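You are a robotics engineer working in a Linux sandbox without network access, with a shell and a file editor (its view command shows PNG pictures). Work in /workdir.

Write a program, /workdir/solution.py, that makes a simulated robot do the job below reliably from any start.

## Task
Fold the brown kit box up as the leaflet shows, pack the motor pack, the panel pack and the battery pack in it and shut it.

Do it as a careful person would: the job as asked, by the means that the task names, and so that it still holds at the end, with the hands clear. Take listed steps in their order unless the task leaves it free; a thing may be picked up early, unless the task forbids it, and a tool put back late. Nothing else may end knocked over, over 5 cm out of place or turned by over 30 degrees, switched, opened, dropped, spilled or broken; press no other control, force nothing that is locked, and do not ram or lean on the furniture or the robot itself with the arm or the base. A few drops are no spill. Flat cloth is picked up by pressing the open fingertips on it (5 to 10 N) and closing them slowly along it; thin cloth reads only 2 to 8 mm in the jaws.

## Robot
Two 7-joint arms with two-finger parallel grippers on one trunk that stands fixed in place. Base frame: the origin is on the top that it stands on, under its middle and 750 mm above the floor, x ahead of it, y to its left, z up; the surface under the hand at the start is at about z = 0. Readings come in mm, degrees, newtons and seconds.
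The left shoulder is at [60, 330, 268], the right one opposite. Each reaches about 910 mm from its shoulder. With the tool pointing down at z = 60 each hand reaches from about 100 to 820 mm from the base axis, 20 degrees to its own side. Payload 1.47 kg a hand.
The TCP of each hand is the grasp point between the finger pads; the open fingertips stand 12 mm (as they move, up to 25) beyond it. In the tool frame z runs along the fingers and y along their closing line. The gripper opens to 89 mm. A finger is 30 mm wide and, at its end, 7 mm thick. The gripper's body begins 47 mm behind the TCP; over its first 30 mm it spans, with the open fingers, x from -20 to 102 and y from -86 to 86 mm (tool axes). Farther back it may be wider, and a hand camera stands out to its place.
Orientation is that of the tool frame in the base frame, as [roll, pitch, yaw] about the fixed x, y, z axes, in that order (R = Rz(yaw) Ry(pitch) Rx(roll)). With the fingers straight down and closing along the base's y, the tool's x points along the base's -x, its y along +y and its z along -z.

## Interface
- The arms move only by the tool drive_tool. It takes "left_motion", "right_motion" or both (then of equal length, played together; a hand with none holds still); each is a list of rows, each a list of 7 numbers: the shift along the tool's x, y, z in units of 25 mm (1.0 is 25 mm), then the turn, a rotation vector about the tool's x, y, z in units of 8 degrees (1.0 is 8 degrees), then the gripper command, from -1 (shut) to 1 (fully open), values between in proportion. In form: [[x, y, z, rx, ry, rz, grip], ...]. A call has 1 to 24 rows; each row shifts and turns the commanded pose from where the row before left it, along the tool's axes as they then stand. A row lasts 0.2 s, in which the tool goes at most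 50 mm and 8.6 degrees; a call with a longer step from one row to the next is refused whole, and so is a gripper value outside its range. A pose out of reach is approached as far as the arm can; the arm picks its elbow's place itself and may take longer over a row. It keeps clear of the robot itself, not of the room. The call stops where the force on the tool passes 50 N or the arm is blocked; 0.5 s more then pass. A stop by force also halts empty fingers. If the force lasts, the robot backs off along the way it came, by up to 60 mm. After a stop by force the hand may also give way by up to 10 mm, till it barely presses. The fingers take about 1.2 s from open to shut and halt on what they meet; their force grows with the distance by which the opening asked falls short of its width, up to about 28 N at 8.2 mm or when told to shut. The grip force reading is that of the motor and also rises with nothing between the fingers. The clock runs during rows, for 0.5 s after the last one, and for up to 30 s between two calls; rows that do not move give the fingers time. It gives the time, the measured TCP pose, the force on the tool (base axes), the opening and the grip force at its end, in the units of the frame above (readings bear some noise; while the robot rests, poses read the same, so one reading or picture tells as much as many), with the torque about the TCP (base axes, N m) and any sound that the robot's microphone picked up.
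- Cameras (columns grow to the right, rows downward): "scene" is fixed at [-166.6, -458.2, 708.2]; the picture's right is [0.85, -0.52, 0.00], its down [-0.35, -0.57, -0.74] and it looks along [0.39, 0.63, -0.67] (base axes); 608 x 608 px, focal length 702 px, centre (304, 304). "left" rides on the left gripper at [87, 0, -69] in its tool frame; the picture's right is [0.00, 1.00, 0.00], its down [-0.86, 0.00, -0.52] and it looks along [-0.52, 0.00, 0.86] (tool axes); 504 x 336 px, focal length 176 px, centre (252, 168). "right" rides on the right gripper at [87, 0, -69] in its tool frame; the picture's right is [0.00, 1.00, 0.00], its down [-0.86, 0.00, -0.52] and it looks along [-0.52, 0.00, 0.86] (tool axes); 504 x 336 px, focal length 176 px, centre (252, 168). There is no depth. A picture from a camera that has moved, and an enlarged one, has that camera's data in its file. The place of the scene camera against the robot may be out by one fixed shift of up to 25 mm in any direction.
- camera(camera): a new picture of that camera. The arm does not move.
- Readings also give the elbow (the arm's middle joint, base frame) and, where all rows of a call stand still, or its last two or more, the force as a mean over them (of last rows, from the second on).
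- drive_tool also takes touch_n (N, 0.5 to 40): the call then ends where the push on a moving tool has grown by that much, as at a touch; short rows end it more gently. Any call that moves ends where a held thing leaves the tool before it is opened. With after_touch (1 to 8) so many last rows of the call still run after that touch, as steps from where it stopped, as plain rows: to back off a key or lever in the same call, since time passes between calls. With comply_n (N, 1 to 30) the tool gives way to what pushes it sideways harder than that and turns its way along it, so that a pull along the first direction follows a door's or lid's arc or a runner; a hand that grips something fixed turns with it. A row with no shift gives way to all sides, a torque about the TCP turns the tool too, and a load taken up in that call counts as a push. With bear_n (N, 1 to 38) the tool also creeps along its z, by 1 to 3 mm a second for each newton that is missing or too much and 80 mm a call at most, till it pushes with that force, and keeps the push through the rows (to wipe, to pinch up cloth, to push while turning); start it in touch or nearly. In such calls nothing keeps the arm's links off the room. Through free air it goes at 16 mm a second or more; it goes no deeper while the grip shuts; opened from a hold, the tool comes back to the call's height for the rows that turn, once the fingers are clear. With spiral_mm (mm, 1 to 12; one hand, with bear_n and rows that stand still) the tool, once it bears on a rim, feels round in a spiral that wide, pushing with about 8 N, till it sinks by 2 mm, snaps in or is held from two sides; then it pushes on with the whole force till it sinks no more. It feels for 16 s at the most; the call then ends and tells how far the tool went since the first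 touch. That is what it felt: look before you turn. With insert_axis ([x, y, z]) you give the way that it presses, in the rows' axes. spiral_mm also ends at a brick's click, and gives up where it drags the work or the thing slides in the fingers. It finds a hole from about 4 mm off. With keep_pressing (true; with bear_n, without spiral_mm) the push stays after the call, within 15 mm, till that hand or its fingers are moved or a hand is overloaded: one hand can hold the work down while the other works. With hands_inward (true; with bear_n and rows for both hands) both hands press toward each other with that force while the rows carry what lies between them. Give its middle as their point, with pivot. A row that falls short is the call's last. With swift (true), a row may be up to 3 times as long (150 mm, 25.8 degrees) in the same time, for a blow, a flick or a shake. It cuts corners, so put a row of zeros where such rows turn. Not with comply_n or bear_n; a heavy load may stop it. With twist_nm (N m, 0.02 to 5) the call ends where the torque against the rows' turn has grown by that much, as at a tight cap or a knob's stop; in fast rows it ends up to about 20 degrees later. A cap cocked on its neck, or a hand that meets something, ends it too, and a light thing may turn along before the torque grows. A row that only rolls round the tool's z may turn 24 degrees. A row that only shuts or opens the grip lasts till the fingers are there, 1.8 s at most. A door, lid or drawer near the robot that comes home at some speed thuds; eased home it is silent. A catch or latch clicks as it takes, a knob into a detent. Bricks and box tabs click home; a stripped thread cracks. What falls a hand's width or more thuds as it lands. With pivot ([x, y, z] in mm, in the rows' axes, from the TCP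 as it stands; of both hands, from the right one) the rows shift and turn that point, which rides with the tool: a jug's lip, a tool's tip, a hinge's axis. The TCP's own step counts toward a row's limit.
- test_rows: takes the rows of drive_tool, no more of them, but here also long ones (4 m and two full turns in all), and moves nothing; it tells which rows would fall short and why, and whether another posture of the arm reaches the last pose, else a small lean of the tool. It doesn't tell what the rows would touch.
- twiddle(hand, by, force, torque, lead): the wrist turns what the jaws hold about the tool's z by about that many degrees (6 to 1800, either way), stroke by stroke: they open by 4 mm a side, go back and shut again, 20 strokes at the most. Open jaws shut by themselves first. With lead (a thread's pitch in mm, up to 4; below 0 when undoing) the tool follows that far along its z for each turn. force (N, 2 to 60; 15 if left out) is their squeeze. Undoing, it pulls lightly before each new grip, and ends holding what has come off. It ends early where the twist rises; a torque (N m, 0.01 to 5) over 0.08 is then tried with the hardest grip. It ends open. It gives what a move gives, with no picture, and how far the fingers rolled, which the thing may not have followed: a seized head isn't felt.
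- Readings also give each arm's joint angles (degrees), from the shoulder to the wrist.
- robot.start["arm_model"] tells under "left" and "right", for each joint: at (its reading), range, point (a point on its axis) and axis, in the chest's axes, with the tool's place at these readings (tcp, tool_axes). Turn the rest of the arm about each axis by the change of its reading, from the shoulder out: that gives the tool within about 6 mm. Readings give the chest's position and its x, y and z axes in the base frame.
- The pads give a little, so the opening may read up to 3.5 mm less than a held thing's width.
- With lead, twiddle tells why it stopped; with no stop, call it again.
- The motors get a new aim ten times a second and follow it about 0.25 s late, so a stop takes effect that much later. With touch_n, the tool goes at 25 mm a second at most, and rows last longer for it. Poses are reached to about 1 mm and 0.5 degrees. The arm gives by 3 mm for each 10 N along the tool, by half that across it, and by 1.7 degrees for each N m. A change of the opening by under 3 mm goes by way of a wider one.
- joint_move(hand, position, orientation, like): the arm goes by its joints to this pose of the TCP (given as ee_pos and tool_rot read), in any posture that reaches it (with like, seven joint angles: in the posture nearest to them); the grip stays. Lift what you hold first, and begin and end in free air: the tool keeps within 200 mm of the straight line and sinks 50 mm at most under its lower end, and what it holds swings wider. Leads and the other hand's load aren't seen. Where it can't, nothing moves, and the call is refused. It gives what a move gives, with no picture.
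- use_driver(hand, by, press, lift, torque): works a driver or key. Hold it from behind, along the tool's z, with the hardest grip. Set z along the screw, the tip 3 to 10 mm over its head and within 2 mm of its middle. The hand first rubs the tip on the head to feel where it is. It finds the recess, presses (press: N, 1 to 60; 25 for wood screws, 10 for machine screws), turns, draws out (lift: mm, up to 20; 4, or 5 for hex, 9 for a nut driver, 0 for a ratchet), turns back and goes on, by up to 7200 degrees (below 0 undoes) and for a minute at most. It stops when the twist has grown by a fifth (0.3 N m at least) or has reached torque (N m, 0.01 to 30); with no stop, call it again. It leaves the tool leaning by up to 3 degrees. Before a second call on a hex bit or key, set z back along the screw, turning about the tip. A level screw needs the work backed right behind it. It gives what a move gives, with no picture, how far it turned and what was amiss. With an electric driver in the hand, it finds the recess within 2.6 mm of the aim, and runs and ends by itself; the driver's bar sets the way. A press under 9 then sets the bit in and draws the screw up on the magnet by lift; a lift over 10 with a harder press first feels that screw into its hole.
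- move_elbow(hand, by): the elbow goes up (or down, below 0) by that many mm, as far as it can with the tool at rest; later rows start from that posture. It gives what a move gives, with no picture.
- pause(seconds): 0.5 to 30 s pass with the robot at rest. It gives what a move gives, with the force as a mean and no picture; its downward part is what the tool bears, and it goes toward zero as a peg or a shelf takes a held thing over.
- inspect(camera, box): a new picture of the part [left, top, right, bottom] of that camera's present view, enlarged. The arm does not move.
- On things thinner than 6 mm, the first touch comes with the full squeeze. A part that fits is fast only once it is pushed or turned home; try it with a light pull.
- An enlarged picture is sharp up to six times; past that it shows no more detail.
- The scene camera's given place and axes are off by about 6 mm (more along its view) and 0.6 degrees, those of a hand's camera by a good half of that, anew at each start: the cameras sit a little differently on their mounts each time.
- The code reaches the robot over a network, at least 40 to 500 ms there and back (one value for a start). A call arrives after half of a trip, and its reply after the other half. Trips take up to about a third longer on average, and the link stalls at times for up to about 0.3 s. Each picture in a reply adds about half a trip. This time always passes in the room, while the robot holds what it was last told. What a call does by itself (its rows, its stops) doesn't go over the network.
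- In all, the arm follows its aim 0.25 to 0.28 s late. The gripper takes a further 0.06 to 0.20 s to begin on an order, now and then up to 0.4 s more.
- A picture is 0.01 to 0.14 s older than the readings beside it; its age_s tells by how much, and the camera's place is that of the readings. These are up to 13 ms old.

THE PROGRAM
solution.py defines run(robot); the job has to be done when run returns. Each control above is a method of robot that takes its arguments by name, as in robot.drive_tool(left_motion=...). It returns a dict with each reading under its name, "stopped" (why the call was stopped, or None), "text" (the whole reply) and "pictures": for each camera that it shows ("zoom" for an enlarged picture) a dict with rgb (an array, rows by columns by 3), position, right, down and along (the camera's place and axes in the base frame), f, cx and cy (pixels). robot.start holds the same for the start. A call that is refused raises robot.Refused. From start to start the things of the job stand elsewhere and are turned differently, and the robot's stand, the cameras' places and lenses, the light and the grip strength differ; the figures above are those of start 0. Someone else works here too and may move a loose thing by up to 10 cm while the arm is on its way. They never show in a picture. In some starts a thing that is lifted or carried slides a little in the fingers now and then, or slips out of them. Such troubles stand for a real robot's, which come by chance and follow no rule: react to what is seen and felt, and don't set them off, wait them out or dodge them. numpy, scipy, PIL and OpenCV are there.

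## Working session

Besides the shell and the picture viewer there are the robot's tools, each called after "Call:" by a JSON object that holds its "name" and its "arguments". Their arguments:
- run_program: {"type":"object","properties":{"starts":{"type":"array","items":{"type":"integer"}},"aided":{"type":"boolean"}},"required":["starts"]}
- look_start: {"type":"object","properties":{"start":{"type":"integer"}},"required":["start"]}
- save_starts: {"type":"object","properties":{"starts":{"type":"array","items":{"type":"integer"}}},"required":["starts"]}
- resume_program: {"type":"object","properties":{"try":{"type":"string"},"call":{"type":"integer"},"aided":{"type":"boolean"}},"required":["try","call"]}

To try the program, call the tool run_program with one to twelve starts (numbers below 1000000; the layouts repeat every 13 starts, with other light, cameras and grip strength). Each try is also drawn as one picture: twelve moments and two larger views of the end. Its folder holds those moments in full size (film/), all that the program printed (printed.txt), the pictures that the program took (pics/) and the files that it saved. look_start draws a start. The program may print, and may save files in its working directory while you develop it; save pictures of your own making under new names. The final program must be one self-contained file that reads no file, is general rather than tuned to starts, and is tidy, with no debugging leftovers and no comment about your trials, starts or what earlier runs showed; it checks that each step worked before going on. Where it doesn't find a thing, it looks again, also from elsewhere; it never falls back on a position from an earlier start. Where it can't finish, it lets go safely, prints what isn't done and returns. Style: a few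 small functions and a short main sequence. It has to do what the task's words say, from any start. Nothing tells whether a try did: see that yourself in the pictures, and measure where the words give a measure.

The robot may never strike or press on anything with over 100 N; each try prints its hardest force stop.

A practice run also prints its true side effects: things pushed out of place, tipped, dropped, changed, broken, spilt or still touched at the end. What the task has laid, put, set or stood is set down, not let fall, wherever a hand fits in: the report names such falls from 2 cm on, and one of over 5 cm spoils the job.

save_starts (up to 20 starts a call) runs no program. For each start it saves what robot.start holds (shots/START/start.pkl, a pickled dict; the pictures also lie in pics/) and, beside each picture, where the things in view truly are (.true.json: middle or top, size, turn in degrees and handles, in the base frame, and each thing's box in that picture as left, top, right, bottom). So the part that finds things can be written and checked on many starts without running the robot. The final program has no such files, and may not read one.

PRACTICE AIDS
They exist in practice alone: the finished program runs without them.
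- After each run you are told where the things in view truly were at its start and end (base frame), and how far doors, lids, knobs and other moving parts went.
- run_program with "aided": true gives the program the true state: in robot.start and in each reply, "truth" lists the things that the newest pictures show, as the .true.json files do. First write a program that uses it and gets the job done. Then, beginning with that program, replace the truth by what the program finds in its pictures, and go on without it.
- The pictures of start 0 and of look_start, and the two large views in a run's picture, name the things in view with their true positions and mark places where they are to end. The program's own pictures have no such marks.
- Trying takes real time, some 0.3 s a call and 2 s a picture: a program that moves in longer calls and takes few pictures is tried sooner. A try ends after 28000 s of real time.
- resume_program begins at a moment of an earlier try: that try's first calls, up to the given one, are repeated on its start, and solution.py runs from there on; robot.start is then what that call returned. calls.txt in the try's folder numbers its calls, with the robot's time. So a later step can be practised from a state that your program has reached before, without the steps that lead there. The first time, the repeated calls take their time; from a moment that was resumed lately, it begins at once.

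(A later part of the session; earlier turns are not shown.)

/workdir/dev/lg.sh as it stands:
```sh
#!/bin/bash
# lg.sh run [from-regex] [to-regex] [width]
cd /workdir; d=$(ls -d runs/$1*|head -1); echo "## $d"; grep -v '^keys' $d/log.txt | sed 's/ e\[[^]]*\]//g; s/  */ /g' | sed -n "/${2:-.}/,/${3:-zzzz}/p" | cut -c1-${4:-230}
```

View /workdir/runs/002_start0/pics/001_zoom.png

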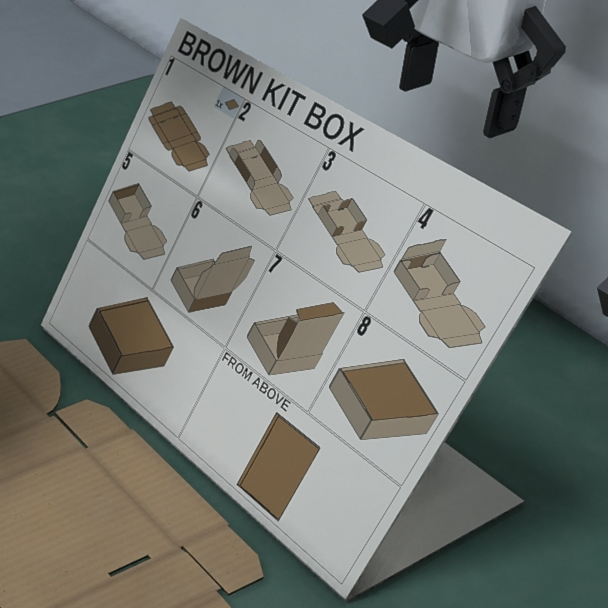

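Call:
{"name": "run_program", "arguments": {"starts": [0,2,5,9,11,12], "aided": true}}

```text
start 0: the program ran to its end; ended at 836 s after 460 calls; force stops 0; side effects: none; picture: runs/059_start0/film.png
truly, at the start (base frame, mm): brown kit box middle [163.0, 152.0, 2.0], turned 0.0 degrees; motor pack middle [318.0, -121.0, 22.0], turned 127.0 degrees; brown kit box inside top [163.0, 154.0, 3.0], turned 0.0 degrees; panel pack middle [252.0, -162.0, 17.0], turned 118.0 degrees; box leaflet middle [420.0, 187.0, 133.0], turned -88.0 degrees; pack board middle [252.0, -162.0, 4.0], turned 122.0 degrees; brown kit box right front ear middle [284.0, 56.0, 2.0], turned to -0.0 degrees (shut 90.0, open 0.0); brown kit box right side middle [284.0, 153.0, 2.0], turned to 0.0 degrees (shut 90.0, open 0.0); brown kit box right back ear middle [283.0, 248.0, 2.0], turned to 0.0 degrees (shut 90.0, open 0.0); brown kit box inner wall middle [164.0, 2.0, 2.0], turned to 0.0 degrees (shut 90.0, open 0.0); brown kit box wall top middle [164.0, 29.0, 2.0], turned to -0.0 degrees (shut 90.0, open 0.0); brown kit box right lid wing middle [272.0, 342.0, 2.0], turned to 0.0 degrees (shut 90.0, open 0.0); brown kit box front wall middle [164.0, 57.0, 2.0], turned to -0.0 degrees (shut 90.0, open 0.0)
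truly, at the end (base frame, mm): brown kit box inside top [190.0, 42.0, 3.0], turned -2.0 degrees; brown kit box lid middle [190.0, 48.0, 46.0], turned to 95.3 degrees (shut 90.0, open 0.0); brown kit box wall top middle [187.0, -28.0, 50.0], turned to 86.2 degrees (shut 90.0, open 0.0); brown kit box back wall middle [193.0, 113.0, 26.0], turned to 87.6 degrees (shut 90.0, open 0.0); brown kit box left lid wing middle [99.0, 50.0, 28.0], turned to 92.3 degrees (shut 90.0, open 0.0); brown kit box inner wall middle [187.0, -24.0, 26.0], turned to 92.9 degrees (shut 90.0, open 0.0); brown kit box right lid wing middle [281.0, 42.0, 28.0], turned to 93.1 degrees (shut 90.0, open 0.0); brown kit box left side middle [93.0, 45.0, 26.0], turned to 89.7 degrees (shut 90.0, open 0.0); brown kit box front wall middle [187.0, -31.0, 26.0], turned to 89.4 degrees (shut 90.0, open 0.0); brown kit box right side middle [286.0, 37.0, 26.0], turned to 89.9 degrees (shut 90.0, open 0.0); box leaflet middle [421.0, 187.0, 133.0], turned -88.0 degrees; pack board middle [256.0, -172.0, 4.0], turned 119.0 degrees
truly, parts that move: brown kit box right front ear turns from 90 (shut) to 0 (open) degrees: -0 at the start, -23.4 to 147.4 on the way, 89.6 at the end; brown kit box right side turns from 90 (shut) to 0 (open) degrees: 0 at the start, 0 to 145.7 on the way, 89.9 at the end; brown kit box right back ear turns from 90 (shut) to 0 (open) degrees: 0 at the start, -23.4 to 172 on the way, 89.4 at the end; brown kit box inner wall turns from 90 (shut) to 0 (open) degrees: 0 at the start, 0 to 109.8 on the way, 92.9 at the end; brown kit box wall top turns from 90 (shut) to 0 (open) degrees: -0 at the start, -0 to 86.8 on the way, 86.2 at the end; brown kit box right lid wing turns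 from 90 (shut) to 0 (open) degrees: 0 at the start, 0 to 172 on the way, 93.1 at the end; brown kit box front wall turns from 90 (shut) to 0 (open) degrees: -0 at the start, -0.2 to 90.6 on the way, 89.4 at the end; brown kit box lid turns from 90 (shut) to 0 (open) degrees: 0 at the start, -2.1 to 95.3 on the way, 95.3 at the end

start 2: the program ran to its end; ended at 903 s after 528 calls; force stops 0; side effects: none; picture: runs/059_start2/film.png
truly, at the start (base frame, mm): brown kit box middle [164.0, -141.0, 2.0], turned -12.0 degrees; motor pack middle [84.0, -575.0, 22.0], turned -52.0 degrees; brown kit box inside top [164.0, -139.0, 3.0], turned -12.0 degrees; panel pack middle [149.0, -532.0, 17.0], turned -61.0 degrees; battery pack middle [215.0, -490.0, 18.0], turned -49.0 degrees; box leaflet middle [462.0, -191.0, 133.0], turned -106.0 degrees; brown kit box right back ear middle [301.0, -71.0, 2.0], turned to 0.0 degrees (shut 90.0, open 0.0); brown kit box right lid wing middle [309.0, 23.0, 2.0], turned to 0.0 degrees (shut 90.0, open 0.0); pack board middle [149.0, -532.0, 4.0], turned -57.0 degrees; brown kit box right side middle [282.0, -165.0, 2.0], turned to 0.0 degrees (shut 90.0, open 0.0); yellow t-shirt middle [101.0, -1023.0, 36.0]; brown kit box back wall middle [183.0, -47.0, 2.0], turned to -0.0 degrees (shut 90.0, open 0.0); brown kit box lid middle [201.0, 42.0, 2.0], turned to 0.0 degrees (shut 90.0, open 0.0); brown kit box lid flap middle [218.0, 126.0, 2.0], turned to 0.0 degrees (shut 90.0, open 0.0); brown kit box right front ear middle [262.0, -260.0, 2.0], turned to -0.0 degrees (shut 90.0, open 0.0); blue tray middle [195.0, -1035.0, 20.0], turned -90.0 degrees
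truly, at the end (base frame, mm): brown kit box middle [158.0, -39.0, 2.0], turned -27.0 degrees; motor pack middle [106.0, -46.0, 17.0], turned -28.0 degrees; brown kit box inside top [159.0, -38.0, 3.0], turned -27.0 degrees; panel pack middle [184.0, -59.0, 12.0], turned -23.0 degrees; battery pack middle [134.0, 5.0, 13.0], turned -27.0 degrees; brown kit box lid flap middle [230.0, 104.0, 167.0], turned to 66.5 degrees (shut 90.0, open 0.0); brown kit box left lid wing middle [133.0, 113.0, 105.0], turned to 93.1 degrees (shut 90.0, open 0.0); brown kit box lid middle [220.0, 85.0, 93.0], turned to 14.6 degrees (shut 90.0, open 0.0); brown kit box right lid wing middle [296.0, 31.0, 105.0], turned to 91.0 degrees (shut 90.0, open 0.0); brown kit box left back ear middle [125.0, 51.0, 26.0], turned to 94.4 degrees (shut 90.0, open 0.0); brown kit box back wall middle [198.0, 40.0, 19.0], turned to 45.3 degrees (shut 90.0, open 0.0); brown kit box right back ear middle [251.0, -10.0, 25.0], turned to 90.1 degrees (shut 90.0, open 0.0); brown kit box left side middle [71.0, 4.0, 26.0], turned to 89.1 degrees (shut 90.0, open 0.0); brown kit box wall top middle [127.0, -100.0, 50.0], turned to 87.6 degrees (shut 90.0, open 0.0); brown kit box right side middle [244.0, -83.0, 26.0], turned to 90.0 degrees (shut 90.0, open 0.0); brown kit box inner wall middle [129.0, -97.0, 26.0], turned to 91.5 degrees (shut 90.0, open 0.0)
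truly, parts that move: brown kit box right back ear turns from 90 (shut) to 0 (open) degrees: 0 at the start, -25 to 172 on the way, 90.1 at the end; brown kit box right lid wing turns from 90 (shut) to 0 (open) degrees: 0 at the start, 0 to 172 on the way, 91 at the end; brown kit box right side turns from 90 (shut) to 0 (open) degrees: 0 at the start, 0 to 146.4 on the way, 90 at the end; brown kit box back wall turns from 90 (shut) to 0 (open) degrees: -0 at the start, -0.6 to 90.6 on the way, 45.3 at the end; brown kit box lid turns from 90 (shut) to 0 (open) degrees: 0 at the start, -1.1 to 34.4 on the way, 14.6 at the end; brown kit box lid flap turns from 90 (shut) to 0 (open) degrees: 0 at the start, 0 to 131.6 on the way, 66.5 at the end; brown kit box right front ear turns from 90 (shut) to 0 (open) degrees: -0 at the start, -25.1 to 149.9 on the way, 89.6 at the end; brown kit box inner wall turns from 90 (shut) to 0 (open) degrees: 0 at the start, 0 to 109.2 on the way, 91.5 at the end
Stopped: shut_lid did not work. Not done: shut lid

start 5: the program ran to its end; ended at 866 s after 511 calls; force stops 0; side effects: none; picture: runs/059_start5/film.png
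truly, at the start (base frame, mm): brown kit box middle [175.0, 171.0, 2.0], turned -4.0 degrees; motor pack middle [196.0, -201.0, 22.0], turned 89.0 degrees; brown kit box inside top [175.0, 172.0, 3.0], turned -4.0 degrees; panel pack middle [118.0, -193.0, 17.0], turned 80.0 degrees; battery pack middle [40.0, -186.0, 18.0], turned 92.0 degrees; box leaflet middle [442.0, 124.0, 133.0], turned -88.0 degrees; brown kit box right front ear middle [288.0, 64.0, 2.0], turned to -0.0 degrees (shut 90.0, open 0.0); brown kit box right side middle [295.0, 162.0, 2.0], turned to 0.0 degrees (shut 90.0, open 0.0); brown kit box right back ear middle [302.0, 257.0, 2.0], turned to 0.0 degrees (shut 90.0, open 0.0); brown kit box front wall middle [168.0, 75.0, 2.0], turned to -0.0 degrees (shut 90.0, open 0.0); brown kit box wall top middle [166.0, 48.0, 2.0], turned to -0.0 degrees (shut 90.0, open 0.0); brown kit box inner wall middle [164.0, 21.0, 2.0], turned to 0.0 degrees (shut 90.0, open 0.0); brown kit box back wall middle [182.0, 266.0, 2.0], turned to -0.0 degrees (shut 90.0, open 0.0); pack board middle [118.0, -193.0, 4.0], turned 84.0 degrees; brown kit box right lid wing middle [299.0, 351.0, 2.0], turned to 0.0 degrees (shut 90.0, open 0.0); brown kit box lid middle [189.0, 356.0, 2.0], turned to 0.0 degrees (shut 90.0, open 0.0)
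truly, at the end (base frame, mm): brown kit box middle [185.0, 33.0, 2.0], turned -8.0 degrees; motor pack middle [140.0, 15.0, 17.0], turned -8.0 degrees; brown kit box inside top [186.0, 35.0, 3.0], turned -8.0 degrees; panel pack middle [215.0, 23.0, 12.0], turned -4.0 degrees; battery pack middle [150.0, 66.0, 13.0], turned -9.0 degrees; brown kit box lid flap middle [196.0, 111.0, 177.0], turned to 68.5 degrees (shut 90.0, open 0.0); brown kit box lid middle [199.0, 132.0, 105.0], turned to 43.3 degrees (shut 90.0, open 0.0); brown kit box left lid wing middle [106.0, 127.0, 107.0], turned to 92.0 degrees (shut 90.0, open 0.0); brown kit box right lid wing middle [288.0, 102.0, 107.0], turned to 89.9 degrees (shut 90.0, open 0.0); brown kit box wall top middle [176.0, -35.0, 50.0], turned to 88.2 degrees (shut 90.0, open 0.0); brown kit box back wall middle [197.0, 120.0, 20.0], turned to 49.3 degrees (shut 90.0, open 0.0); brown kit box left back ear middle [126.0, 111.0, 26.0], turned to 89.4 degrees (shut 90.0, open 0.0); brown kit box right back ear middle [264.0, 92.0, 26.0], turned to 89.5 degrees (shut 90.0, open 0.0); brown kit box inner wall middle [177.0, -31.0, 26.0], turned to 90.9 degrees (shut 90.0, open 0.0); brown kit box left side middle [89.0, 47.0, 26.0], turned to 89.1 degrees (shut 90.0, open 0.0); brown kit box front wall middle [176.0, -38.0, 26.0], turned to 89.4 degrees (shut 90.0, open 0.0)
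truly, parts that move: brown kit box right front ear turns from 90 (shut) to 0 (open) degrees: -0 at the start, -23.5 to 149.1 on the way, 89.6 at the end; brown kit box right side turns from 90 (shut) to 0 (open) degrees: 0 at the start, 0 to 145.9 on the way, 89.6 at the end; brown kit box right back ear turns from 90 (shut) to 0 (open) degrees: 0 at the start, -23.5 to 172 on the way, 89.5 at the end; brown kit box front wall turns from 90 (shut) to 0 (open) degrees: -0 at the start, -0.2 to 90.5 on the way, 89.4 at the end; brown kit box wall top turns from 90 (shut) to 0 (open) degrees: -0 at the start, -0 to 92.5 on the way, 88.2 at the end; brown kit box inner wall turns from 90 (shut) to 0 (open) degrees: 0 at the start, 0 to 109 on the way, 90.9 at the end; brown kit box back wall turns from 90 (shut) to 0 (open) degrees: -0 at the start, -0.6 to 90.6 on the way, 49.3 at the end; brown kit box right lid wing turns from 90 (shut) to 0 (open) degrees: 0 at the start, 0 to 172 on the way, 89.9 at the end
go_home: a pose was out of reach
Stopped: shut_lid did not work. Not done: shut lid

start 9: the program ran to its end; ended at 925 s after 508 calls; force stops 0; side effects: none; picture: runs/059_start9/film.png
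truly, at the start (base frame, mm): brown kit box middle [195.0, -161.0, 2.0], turned 161.0 degrees; motor pack middle [211.0, 194.0, 22.0], turned 94.0 degrees; brown kit box inside top [195.0, -163.0, 3.0], turned 161.0 degrees; panel pack middle [133.0, 195.0, 17.0], turned 85.0 degrees; battery pack middle [55.0, 197.0, 18.0], turned 97.0 degrees; brown kit box left front ear middle [341.0, -107.0, 2.0], turned to -0.0 degrees (shut 90.0, open 0.0); brown kit box left side middle [310.0, -200.0, 2.0], turned to 0.0 degrees (shut 90.0, open 0.0); brown kit box wall top middle [234.0, -44.0, 2.0], turned to -0.0 degrees (shut 90.0, open 0.0); brown kit box front wall middle [226.0, -70.0, 2.0], turned to -0.0 degrees (shut 90.0, open 0.0); brown kit box inner wall middle [243.0, -19.0, 2.0], turned to 0.0 degrees (shut 90.0, open 0.0); brown kit box left back ear middle [279.0, -290.0, 2.0], turned to 0.0 degrees (shut 90.0, open 0.0); brown kit box back wall middle [165.0, -252.0, 2.0], turned to -0.0 degrees (shut 90.0, open 0.0); pack board middle [133.0, 195.0, 4.0], turned 89.0 degrees; brown kit box left lid wing middle [240.0, -376.0, 2.0], turned to 0.0 degrees (shut 90.0, open 0.0); brown kit box right front ear middle [112.0, -31.0, 2.0], turned to -0.0 degrees (shut 90.0, open 0.0)
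truly, at the end (base frame, mm): brown kit box middle [162.0, 30.0, 2.0], turned -158.0 degrees; motor pack middle [114.0, 44.0, 17.0], turned -158.0 degrees; brown kit box inside top [163.0, 29.0, 3.0], turned -158.0 degrees; panel pack middle [188.0, 48.0, 12.0], turned -162.0 degrees; battery pack middle [136.0, -9.0, 13.0], turned -159.0 degrees; brown kit box lid flap middle [221.0, -117.0, 167.0], turned to 65.9 degrees (shut 90.0, open 0.0); brown kit box lid middle [213.0, -98.0, 94.0], turned to 15.0 degrees (shut 90.0, open 0.0); brown kit box right lid wing middle [123.0, -118.0, 105.0], turned to 93.4 degrees (shut 90.0, open 0.0); brown kit box left lid wing middle [292.0, -51.0, 105.0], turned to 92.3 degrees (shut 90.0, open 0.0); brown kit box back wall middle [195.0, -52.0, 19.0], turned to 45.6 degrees (shut 90.0, open 0.0); brown kit box right back ear middle [122.0, -58.0, 26.0], turned to 91.4 degrees (shut 90.0, open 0.0); brown kit box left back ear middle [252.0, -7.0, 26.0], turned to 91.9 degrees (shut 90.0, open 0.0); brown kit box right side middle [72.0, -5.0, 26.0], turned to 89.1 degrees (shut 90.0, open 0.0); brown kit box wall top middle [137.0, 94.0, 50.0], turned to 82.4 degrees (shut 90.0, open 0.0); brown kit box left side middle [252.0, 66.0, 26.0], turned to 89.6 degrees (shut 90.0, open 0.0); brown kit box inner wall middle [138.0, 91.0, 27.0], turned to 96.6 degrees (shut 90.0, open 0.0)
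truly, parts that move: brown kit box left front ear turns from 90 (shut) to 0 (open) degrees: -0 at the start, -21.9 to 147.6 on the way, 89.6 at the end; brown kit box left side turns from 90 (shut) to 0 (open) degrees: 0 at the start, 0 to 145.2 on the way, 89.6 at the end; brown kit box wall top turns from 90 (shut) to 0 (open) degrees: -0 at the start, -0 to 83.6 on the way, 82.4 at the end; brown kit box front wall turns from 90 (shut) to 0 (open) degrees: -0 at the start, -0.2 to 90.6 on the way, 89.4 at the end; brown kit box inner wall turns from 90 (shut) to 0 (open) degrees: 0 at the start, 0 to 124 on the way, 96.6 at the end; brown kit box left back ear turns from 90 (shut) to 0 (open) degrees: 0 at the start, -21.9 to 172 on the way, 91.9 at the end; brown kit box back wall turns from 90 (shut) to 0 (open) degrees: -0 at the start, -1 to 90.6 on the way, 45.6 at the end; brown kit box left lid wing turns from 90 (shut) to 0 (open) degrees: 0 at the start, 0 to 172 on the way, 92.3 at the end
Stopped: shut_lid did not work. Not done: shut lid

start 11: the program ran to its end; ended at 875 s after 490 calls; force stops 0; side effects: none; picture: runs/059_start11/film.png
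truly, at the start (base frame, mm): brown kit box middle [158.0, 107.0, 2.0], turned 7.0 degrees; motor pack middle [90.0, -182.0, 22.0], turned -78.0 degrees; brown kit box inside top [157.0, 109.0, 3.0], turned 7.0 degrees; panel pack middle [167.0, -173.0, 17.0], turned -87.0 degrees; battery pack middle [245.0, -163.0, 18.0], turned -75.0 degrees; box leaflet middle [440.0, 1.0, 133.0], turned -84.0 degrees; brown kit box right side middle [277.0, 123.0, 2.0], turned to 0.0 degrees (shut 90.0, open 0.0); brown kit box right front ear middle [290.0, 26.0, 2.0], turned to -0.0 degrees (shut 90.0, open 0.0); brown kit box right back ear middle [265.0, 217.0, 2.0], turned to 0.0 degrees (shut 90.0, open 0.0); pack board middle [167.0, -173.0, 4.0], turned -83.0 degrees; brown kit box front wall middle [170.0, 12.0, 2.0], turned to -0.0 degrees (shut 90.0, open 0.0); brown kit box inner wall middle [177.0, -41.0, 2.0], turned to 0.0 degrees (shut 90.0, open 0.0); brown kit box wall top middle [173.0, -15.0, 2.0], turned to -0.0 degrees (shut 90.0, open 0.0); brown kit box right lid wing middle [242.0, 309.0, 2.0], turned to 0.0 degrees (shut 90.0, open 0.0); brown kit box back wall middle [145.0, 202.0, 2.0], turned to -0.0 degrees (shut 90.0, open 0.0)
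truly, at the end (base frame, mm): brown kit box inside top [187.0, 44.0, 3.0], turned -3.0 degrees; brown kit box lid middle [187.0, 49.0, 46.0], turned to 95.3 degrees (shut 90.0, open 0.0); brown kit box wall top middle [184.0, -26.0, 50.0], turned to 87.1 degrees (shut 90.0, open 0.0); brown kit box back wall middle [190.0, 115.0, 26.0], turned to 87.6 degrees (shut 90.0, open 0.0); brown kit box left lid wing middle [96.0, 51.0, 28.0], turned to 92.2 degrees (shut 90.0, open 0.0); brown kit box inner wall middle [184.0, -22.0, 26.0], turned to 92.1 degrees (shut 90.0, open 0.0); brown kit box right lid wing middle [277.0, 43.0, 28.0], turned to 94.9 degrees (shut 90.0, open 0.0); brown kit box front wall middle [184.0, -29.0, 26.0], turned to 89.4 degrees (shut 90.0, open 0.0); brown kit box left side middle [90.0, 47.0, 26.0], turned to 89.7 degrees (shut 90.0, open 0.0); brown kit box right side middle [283.0, 38.0, 26.0], turned to 90.0 degrees (shut 90.0, open 0.0); box leaflet middle [441.0, 1.0, 133.0], turned -84.0 degrees; pack board middle [167.0, -185.0, 4.0], turned -88.0 degrees
truly, parts that move: brown kit box right side turns from 90 (shut) to 0 (open) degrees: 0 at the start, 0 to 145.1 on the way, 90 at the end; brown kit box right front ear turns from 90 (shut) to 0 (open) degrees: -0 at the start, -21.9 to 147.4 on the way, 89.6 at the end; brown kit box right back ear turns from 90 (shut) to 0 (open) degrees: 0 at the start, -21.9 to 172 on the way, 89.4 at the end; brown kit box front wall turns from 90 (shut) to 0 (open) degrees: -0 at the start, -0.2 to 90.6 on the way, 89.4 at the end; brown kit box inner wall turns from 90 (shut) to 0 (open) degrees: 0 at the start, 0 to 108.9 on the way, 92.1 at the end; brown kit box wall top turns from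 90 (shut) to 0 (open) degrees: -0 at the start, -0 to 90.3 on the way, 87.1 at the end; brown kit box right lid wing turns from 90 (shut) to 0 (open) degrees: 0 at the start, 0 to 172 on the way, 94.9 at the end; brown kit box back wall turns from 90 (shut) to 0 (open) degrees: -0 at the start, -0.3 to 90.6 on the way, 87.6 at the end

start 12: the program ran to its end; ended at 969 s after 531 calls; force stops 0; side effects: none; picture: runs/059_start12/film.png
truly, at the start (base frame, mm): brown kit box middle [99.0, -163.0, 2.0], turned 20.0 degrees; motor pack middle [378.0, -578.0, 22.0], turned 66.0 degrees; brown kit box inside top [99.0, -161.0, 3.0], turned 20.0 degrees; panel pack middle [310.0, -540.0, 17.0], turned 57.0 degrees; battery pack middle [242.0, -502.0, 18.0], turned 69.0 degrees; box leaflet middle [438.0, -115.0, 133.0], turned -75.0 degrees; brown kit box right side middle [212.0, -121.0, 2.0], turned to 0.0 degrees (shut 90.0, open 0.0); brown kit box right back ear middle [179.0, -32.0, 2.0], turned to 0.0 degrees (shut 90.0, open 0.0); brown kit box right front ear middle [246.0, -213.0, 2.0], turned to -0.0 degrees (shut 90.0, open 0.0); yellow t-shirt middle [101.0, -1023.0, 36.0]; brown kit box right lid wing middle [137.0, 53.0, 2.0], turned to 0.0 degrees (shut 90.0, open 0.0); pack board middle [310.0, -540.0, 4.0], turned 61.0 degrees; brown kit box back wall middle [66.0, -73.0, 2.0], turned to -0.0 degrees (shut 90.0, open 0.0); blue tray middle [195.0, -1035.0, 20.0], turned -90.0 degrees; brown kit box front wall middle [132.0, -253.0, 2.0], turned to -0.0 degrees (shut 90.0, open 0.0); brown kit box wall top middle [142.0, -278.0, 2.0], turned to -0.0 degrees (shut 90.0, open 0.0)
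truly, at the end (base frame, mm): brown kit box middle [164.0, -36.0, 2.0], turned -25.0 degrees; motor pack middle [113.0, -47.0, 17.0], turned 155.0 degrees; brown kit box inside top [165.0, -35.0, 3.0], turned -25.0 degrees; panel pack middle [187.0, -51.0, 12.0], turned 159.0 degrees; battery pack middle [139.0, 5.0, 13.0], turned 156.0 degrees; brown kit box lid flap middle [229.0, 106.0, 170.0], turned to 62.7 degrees (shut 90.0, open 0.0); brown kit box lid middle [221.0, 88.0, 95.0], turned to 15.9 degrees (shut 90.0, open 0.0); brown kit box left lid wing middle [133.0, 112.0, 106.0], turned to 94.6 degrees (shut 90.0, open 0.0); brown kit box right lid wing middle [298.0, 36.0, 106.0], turned to 91.8 degrees (shut 90.0, open 0.0); brown kit box back wall middle [201.0, 44.0, 19.0], turned to 46.1 degrees (shut 90.0, open 0.0); brown kit box left back ear middle [129.0, 55.0, 26.0], turned to 91.2 degrees (shut 90.0, open 0.0); brown kit box right back ear middle [255.0, -4.0, 26.0], turned to 92.5 degrees (shut 90.0, open 0.0); brown kit box left side middle [76.0, 4.0, 26.0], turned to 89.0 degrees (shut 90.0, open 0.0); brown kit box wall top middle [135.0, -98.0, 50.0], turned to 87.1 degrees (shut 90.0, open 0.0); brown kit box right side middle [252.0, -76.0, 26.0], turned to 89.9 degrees (shut 90.0, open 0.0); brown kit box inner wall middle [137.0, -95.0, 26.0], turned to 92.1 degrees (shut 90.0, open 0.0)
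truly, parts that move: brown kit box right side turns from 90 (shut) to 0 (open) degrees: 0 at the start, 0 to 145.2 on the way, 89.9 at the end; brown kit box right back ear turns from 90 (shut) to 0 (open) degrees: 0 at the start, -22 to 172 on the way, 92.5 at the end; brown kit box right front ear turns from 90 (shut) to 0 (open) degrees: -0 at the start, -22.1 to 148.8 on the way, 89.6 at the end; brown kit box right lid wing turns from 90 (shut) to 0 (open) degrees: 0 at the start, 0 to 172 on the way, 91.8 at the end; brown kit box back wall turns from 90 (shut) to 0 (open) degrees: -0 at the start, -0.2 to 90.6 on the way, 46.1 at the end; brown kit box front wall turns from 90 (shut) to 0 (open) degrees: -0 at the start, -0.2 to 90.7 on the way, 89.4 at the end; brown kit box wall top turns from 90 (shut) to 0 (open) degrees: -0 at the start, -0 to 88.2 on the way, 87.1 at the end; brown kit box inner wall turns from 90 (shut) to 0 (open) degrees: -0 at the start, -0 to 108.8 on the way, 92.1 at the end
Stopped: shut_lid did not work. Not done: shut lid
```

```bash
cd /workdir; for s in 0 2 5 ; do dev/lg.sh 059_start$s 'pack_box done' 'AGAIN|TROUBLE|shut_lid done' 210 | head -19; done; for s in 9 11 12; do grep -E 'AGAIN|TROUBLE' runs/059_start$s/log.txt | cut -c1-100| head -3; done
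```

```text
## runs/059_start0
==== pack_box done, calls 400
state 714s bw=33 fbe=93 ffe=90 fs=90 fwg=95 flap=67 fw=89 iw=93 nbe=91 nfe=90 ns=89 nwg=94 wt=86 box[0 0 2] 0
bring [-6.9 7.1 0. ] -1.0
hold 726s F[-40.2 -75.9 74.3] F[ 0 -1 11] o0 j[ 86 -24 -23 175 -8 11 -109] box[0 0 2] 0
behind 729s N[ 52.6 292.1 96.9] F[0 0 0] o80 j[ 55 -68 -61 168 -48 83 43] box[0 1 2] 0
upright 734s N[ 52.3 120.9 164.3] F[1 2 0] o80 F[-40.3 -76. 74.3] F[ 0 -2 11] o0 lid=7 box[0 0 2] 0
over 736s N[ 52. 76.3 116.6] F[-1 1 2] o80 j[ 86 -49 -57 167 -33 43 64] F[-40.3 -76. 74.3] F[ 0 -1 11] o0 j[ 86 -24 -23 176 -8 11 -109] bw=91 lid=35 box[0 0 2] 0
F gone 738s N[ 51.9 76.1 115.6] F[0 1 0] o80 j[ 87 -48 -57 167 -33 43 64] F[ 45.4 -124.9 100.2] F[ 0 -1 0] o0 j[ 78 -36 -44 173 -11 22 -135] lid=26 box[ -2 -11 2] -4
braced 741s N[52.3 52.4 75.3] F[1 1 2] o68 j[ 94 -40 -78 173 -37 15 53] lid=50 box[ -3 -22 2] -8
flap in 743s N[52.7 52.4 76.1] F[1 1 4] o70 j[ 94 -41 -78 173 -37 15 53] F[ 48.2 -68.5 99.7] F[ 1 -3 2] o0 j[ 96 -25 -49 166 -2 15 -133] bw=81 flap=104 box[ -4 -22 2] -8
163 745s N[52.4 50.3 73.8] F[0 2 4] o70 F[ 48.9 -69.5 91. ] F[-5 -8 16] o0 bw=76 flap=102 lid=59 box[ -3 -22 2] -8
169 746s N[52.7 48. 71.1] F[1 1 4] o70 F[ 49.1 -71.7 88.8] F[-4 -9 18] o0 box[ -3 -21 2] -8
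F off 747s N[52.1 48. 70.4] F[0 2 4] o70 F[ 47.5 -120.7 110. ] F[0 0 0] o0 bw=91 flap=67 lid=54 box[ -3 -21 2] -8
home 749s N[53.2 43.8 65.4] F[0 2 4] o70 j[110 -25 -68 159 -27 35 68] lid=56 box[ -3 -21 2] -8
AGAIN shut_lid
state 760s bw=48 fbe=93 ffe=90 fs=90 fwg=93 flap=67 fw=89 iw=93 lid=29 nbe=91 nfe=90 ns=90 nwg=92 wt=86 box[0 0 2] 0
bring [-7.3 37.3 0. ] 11.0
pinched 772s N[99.2 25.4 37.5] F[1 1 5] o3 j[150 -64 -94 138 -74 68 3] box[ 2 -2 2] 0
## runs/059_start2
==== pack_box done, calls 434
state 720s bw=33 fbe=90 ffe=90 fs=90 fwg=91 flap=67 fw=89 iw=91 nbe=95 nfe=90 ns=89 nwg=93 wt=88 box[0 0 2] 0
bring [0. 1. 0.] 0.0
hold 731s F[-39.1 -76.1 73.9] F[-2 -2 12] o0 j[ 80 -22 -8 175 13 10 -119] box[1 1 2] 0
behind 734s N[ 53.6 292.4 96.7] F[0 0 1] o80 j[ 56 -71 -62 168 -50 86 43] box[1 1 2] 0
upright 739s N[ 51.6 120.2 164.3] F[1 1 0] o80 F[-39.1 -76.2 73.8] F[-1 -1 11] o0 lid=7 box[1 1 2] 0
over 740s N[ 51.8 77.4 117.5] F[0 2 2] o80 j[ 86 -52 -57 168 -36 47 64] F[-39. -76.2 73.8] F[-1 -2 11] o0 j[ 80 -22 -8 175 13 10 -119] bw=91 lid=34 box[1 1 2] 0
F gone 742s N[ 52. 77.3 117. ] F[0 1 1] o80 j[ 86 -52 -57 168 -36 46 64] F[ 48. -124.7 102.2] F[0 0 0] o0 j[ 71 -33 -30 174 8 22 -144] lid=25 box[ -1 -10 2] -4
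braced 745s N[51.1 52.3 74.4] F[ 0 -1 0] o68 j[ 93 -43 -80 174 -44 18 56] bw=67 lid=17 box[-25 -70 2] -22
flap in 747s N[51.1 52.3 74.4] F[0 0 0] o68 j[ 93 -43 -80 174 -44 18 56] F[ 44.9 -66.1 97.6] F[1 0 0] o0 j[ 87 -20 -32 166 17 15 -142] box[-25 -70 2] -22
163 748s N[52.8 50. 72.3] F[0 0 0] o68 F[ 44.8 -70.9 84.8] F[0 0 0] o0 box[-25 -72 2] -22
169 749s N[53.2 48.9 69.1] F[1 1 1] o68 F[ 46.7 -74.8 80.8] F[0 0 1] o0 bw=72 box[-25 -72 2] -23
F off 751s N[53. 49.1 69. ] F[1 0 1] o68 F[ 45.5 -120.8 109.9] F[ 0 0 -1] o0 box[-25 -72 2] -23
home 752s N[52.2 45.2 64.1] F[-1 0 1] o68 j[111 -29 -70 160 -32 37 71] bw=79 lid=20 box[-25 -73 2] -23
AGAIN shut_lid
state 763s bw=44 fbe=90 ffe=90 fs=90 fwg=91 flap=67 fw=89 iw=92 lid=13 nbe=94 nfe=90 ns=89 nwg=93 wt=88 box[0 0 2] 0
bring [-16.5 86.4 0. ] 28.0
pinched 774s N[98.5 25.1 39.5] F[1 1 5] o3 j[167 -65 -97 128 -74 70 -7] box[ 2 -2 2] 0
## runs/059_start5
==== pack_box done, calls 414
state 681s bw=33 fbe=92 ffe=90 fs=90 fwg=91 flap=64 fw=89 iw=91 nbe=94 nfe=90 ns=89 nwg=93 wt=88 box[0 0 2] 0
bring [0. 0. 0.] 0.0
hold 692s F[-39.8 -78.3 73.5] F[ 2 -1 10] o0 j[ 94 -23 -33 174 -24 10 -96] box[0 0 2] 0
behind 695s N[ 52.4 290.4 96.9] F[1 0 1] o80 j[ 54 -69 -60 168 -49 84 42] flap=69 box[0 0 2] 0
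upright 700s N[ 52.1 121.6 163.7] F[0 1 0] o80 F[-39.8 -78.1 73.6] F[ 1 -2 11] o0 flap=65 lid=7 box[0 0 2] 0
over 702s N[ 50.6 76.1 115.2] F[0 1 2] o80 j[ 84 -50 -56 169 -33 44 62] F[-39.8 -78.1 73.6] F[ 1 -2 10] o0 j[ 94 -23 -33 174 -24 10 -96] bw=91 lid=35 box[0 0 2] 0
F gone 703s N[ 51. 76.3 115.5] F[-1 1 1] o80 j[ 84 -50 -56 168 -33 44 62] F[ 46.3 -124.1 100.3] F[ 0 -1 1] o0 j[ 85 -39 -53 173 -26 23 -122] lid=24 box[ -2 -14 2] -6
braced 706s N[51.6 52.9 74.4] F[0 1 0] o68 j[ 91 -42 -77 175 -37 16 51] bw=66 lid=17 box[-25 -72 2] -21
flap in 708s N[51.6 53. 74.4] F[0 0 0] o68 j[ 91 -42 -77 175 -37 16 51] F[ 45.2 -66.1 99.1] F[0 0 0] o0 j[ 103 -27 -57 166 -18 14 -118] box[-25 -72 2] -21
163 710s N[52.4 49.2 73.2] F[0 0 0] o68 F[ 46.1 -71.1 84.4] F[-1 1 0] o0 bw=69 box[-25 -72 2] -21
169 710s N[51.4 48.9 69.9] F[0 1 0] o68 F[ 46.1 -74.6 80. ] F[-1 0 -1] o0 bw=72 box[-25 -73 2] -21
F off 712s N[51.7 48.9 69.9] F[1 0 0] o68 F[ 45.7 -119.6 109.8] F[ 0 -1 0] o0 box[-25 -73 2] -21
home 713s N[53.8 45.6 63.1] F[1 0 0] o68 j[108 -26 -66 161 -27 35 66] bw=77 lid=20 box[-25 -75 2] -22
AGAIN shut_lid
state 724s bw=43 fbe=92 ffe=90 fs=90 fwg=91 flap=64 fw=89 iw=91 lid=13 nbe=94 nfe=90 ns=89 nwg=93 wt=88 box[0 0 2] 0
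bring [-5.8 80.1 0. ] 23.0
pinched 735s N[95.9 26.2 38.5] F[ 0 -1 0] o3 j[164 -60 -98 132 -71 65 -4] box[-1 0 2] 0
AGAIN shut_lid
AGAIN shut_lid
AGAIN shut_lid
AGAIN shut_lid
AGAIN shut_lid
AGAIN shut_lid
AGAIN shut_lid
AGAIN shut_lid
```

```bash
cd /workdir; for s in 0 11 ; do grep -B13 -A1 'shut_lid done' runs/059_start$s/log.txt | sed 's/ e\[[^]]*\]//g; s/ j\[[^]]*\]//g; s/  */ /g' | cut -c1-200; done;  grep -B3 -A2 'TROUBLE' runs/059_start5/log.txt | cut -c1-250
```

```text
hold 798s F[-39.7 -77.1 73.9] F[-2 0 10] o0 box[0 0 2] 0
behind 800s N[ 53. 292.3 96.8] F[0 0 0] o80 box[0 0 2] 0
upright 806s N[ 51.5 119.9 164.2] F[0 0 0] o80 F[-39.6 -77. 73.9] F[-2 -1 9] o0 bw=67 lid=36 box[0 0 2] 0
over 808s N[ 51.8 76.9 115.7] F[0 0 2] o80 F[-39.6 -77. 73.9] F[-1 -2 10] o0 bw=84 lid=45 box[0 0 2] 0
F gone 810s N[ 51.8 76.8 116. ] F[0 1 0] o80 F[ 45.4 -124.3 98.9] F[0 1 0] o0 box[0 0 2] 0
braced 813s N[52.5 53. 74.3] F[0 0 2] o69 bw=91 lid=67 box[ 0 -1 2] 0
flap in 816s N[52.8 54.1 75. ] F[-1 5 4] o70 F[ 45.2 -69.1 98.5] F[ 1 -5 0] o0 bw=86 flap=109 lid=72 box[ 1 -1 2] -1
163 817s N[53.4 52. 72.9] F[0 3 2] o69 F[ 45.1 -70.8 83.7] F[ 0 -4 1] o0 fbe=89 flap=112 lid=78 box[1 1 2] -1
169 818s N[53.5 48.7 71.6] F[-1 4 7] o70 F[ 44.8 -74.5 79. ] F[ 0 -5 -2] o0 flap=102 lid=81 box[1 1 2] -1
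 ! 450 stopped in row 4 (left hand): the held thing left the tool
F off 821s N[53.4 47.7 71.3] F[ 2 -1 1] o69 F[ 47. -120.9 110. ] F[ 0 -1 0] o0 flap=92 box[ 1 -1 2] -3
home 822s N[53.1 43.6 64.6] F[ 1 -1 3] o69 flap=85 lid=95 box[ 1 -1 2] -3
reset 831s N[101.4 288.1 342.1] F[0 0 0] o89 box[1 0 2] -2
==== shut_lid done, calls 460
state 835s bw=88 fbe=89 ffe=90 fs=90 fwg=93 flap=84 fw=89 iw=93 lid=95 nbe=89 nfe=90 ns=90 nwg=92 wt=86 box[0 0 2] 0
bring [ 0. -1. 0.] 0.0
hold 839s F[-40.7 -75.5 74.4] F[-2 -2 11] o0 box[1 0 2] 0
behind 843s N[ 53.1 291.8 97. ] F[0 0 0] o79 box[1 0 2] 0
upright 848s N[ 51.3 120.1 162.9] F[-1 0 0] o79 F[-40.7 -75.5 74.4] F[-2 -2 11] o0 lid=40 box[1 0 2] 0
over 850s N[ 51.7 77.1 116.2] F[0 0 0] o79 F[-40.7 -75.5 74.4] F[ 0 -1 11] o0 bw=80 lid=50 box[1 0 2] 0
F gone 852s N[ 51.7 77.1 116.4] F[0 0 0] o79 F[ 46.6 -125. 100.8] F[ 0 0 -1] o0 flap=62 box[1 0 2] 0
braced 854s N[52.2 52.4 74.6] F[0 0 2] o68 bw=91 lid=67 box[ 1 -2 2] -1
flap in 856s N[52.5 53.7 75.5] F[-1 5 3] o70 F[ 46.1 -68.5 97.1] F[ 0 -5 0] o0 bw=85 flap=112 lid=71 box[ 0 -1 2] -1
163 858s N[52.9 50.8 73.2] F[-1 3 3] o69 F[ 45.8 -71.2 82.6] F[ 0 -5 1] o0 fbe=89 lid=77 box[1 0 2] -2
169 859s N[53.2 48.1 72.7] F[0 3 9] o70 F[ 45.1 -74.8 78.2] F[ 0 -5 -1] o0 flap=104 box[1 0 2] -2
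 ! 481 stopped in row 3 (left hand): the held thing left the tool
F off 862s N[53.4 48.4 71.2] F[0 1 1] o68 F[ 46.1 -121.4 110.2] F[0 0 0] o0 flap=92 lid=83 box[ 1 -1 2] -2
home 863s N[52.8 44.2 65.3] F[-1 0 4] o68 flap=84 lid=95 box[ 1 -2 2] -3
==== shut_lid done, calls 490
state 875s bw=88 fbe=89 ffe=90 fs=90 fwg=95 flap=84 fw=89 iw=92 lid=95 nbe=90 nfe=90 ns=90 nwg=92 wt=87 box[0 0 2] 0
lean 458s  F[-60.  183.5  35.7] e[-3.5 -0.2  5.2] F[-5 -4 12] o25 j[ 84  19   1 133 -48  18  37]  box[ 0 -1  2] 0
left 461s  F[-90.4 182.5 126.4] e[0. 0. 0.] F[1 0 0] o40  nwg=93 box[ 0 -1  2] 0
   ! 276 right hand out of reach, approached as far as the arm can: row 1 (row 1: the arm would meet the other arm; short by 10.0 mm and 0.0 degrees)
TROUBLE go_home a pose was out of reach
at 467s  N[125.  346.9 343.1] e[ 0.1  0.1 -0.2] F[0 0 1] o89 j[ 63 -64 -30 134 -28 105  41] F[-90.1 183.6 150.1] e[0. 0. 0.] F[0 0 0] o40 j[ 83   3  10 132 -29  34  22]  box[ 0 -1  2] 0
==== near_wing done, calls 283
```

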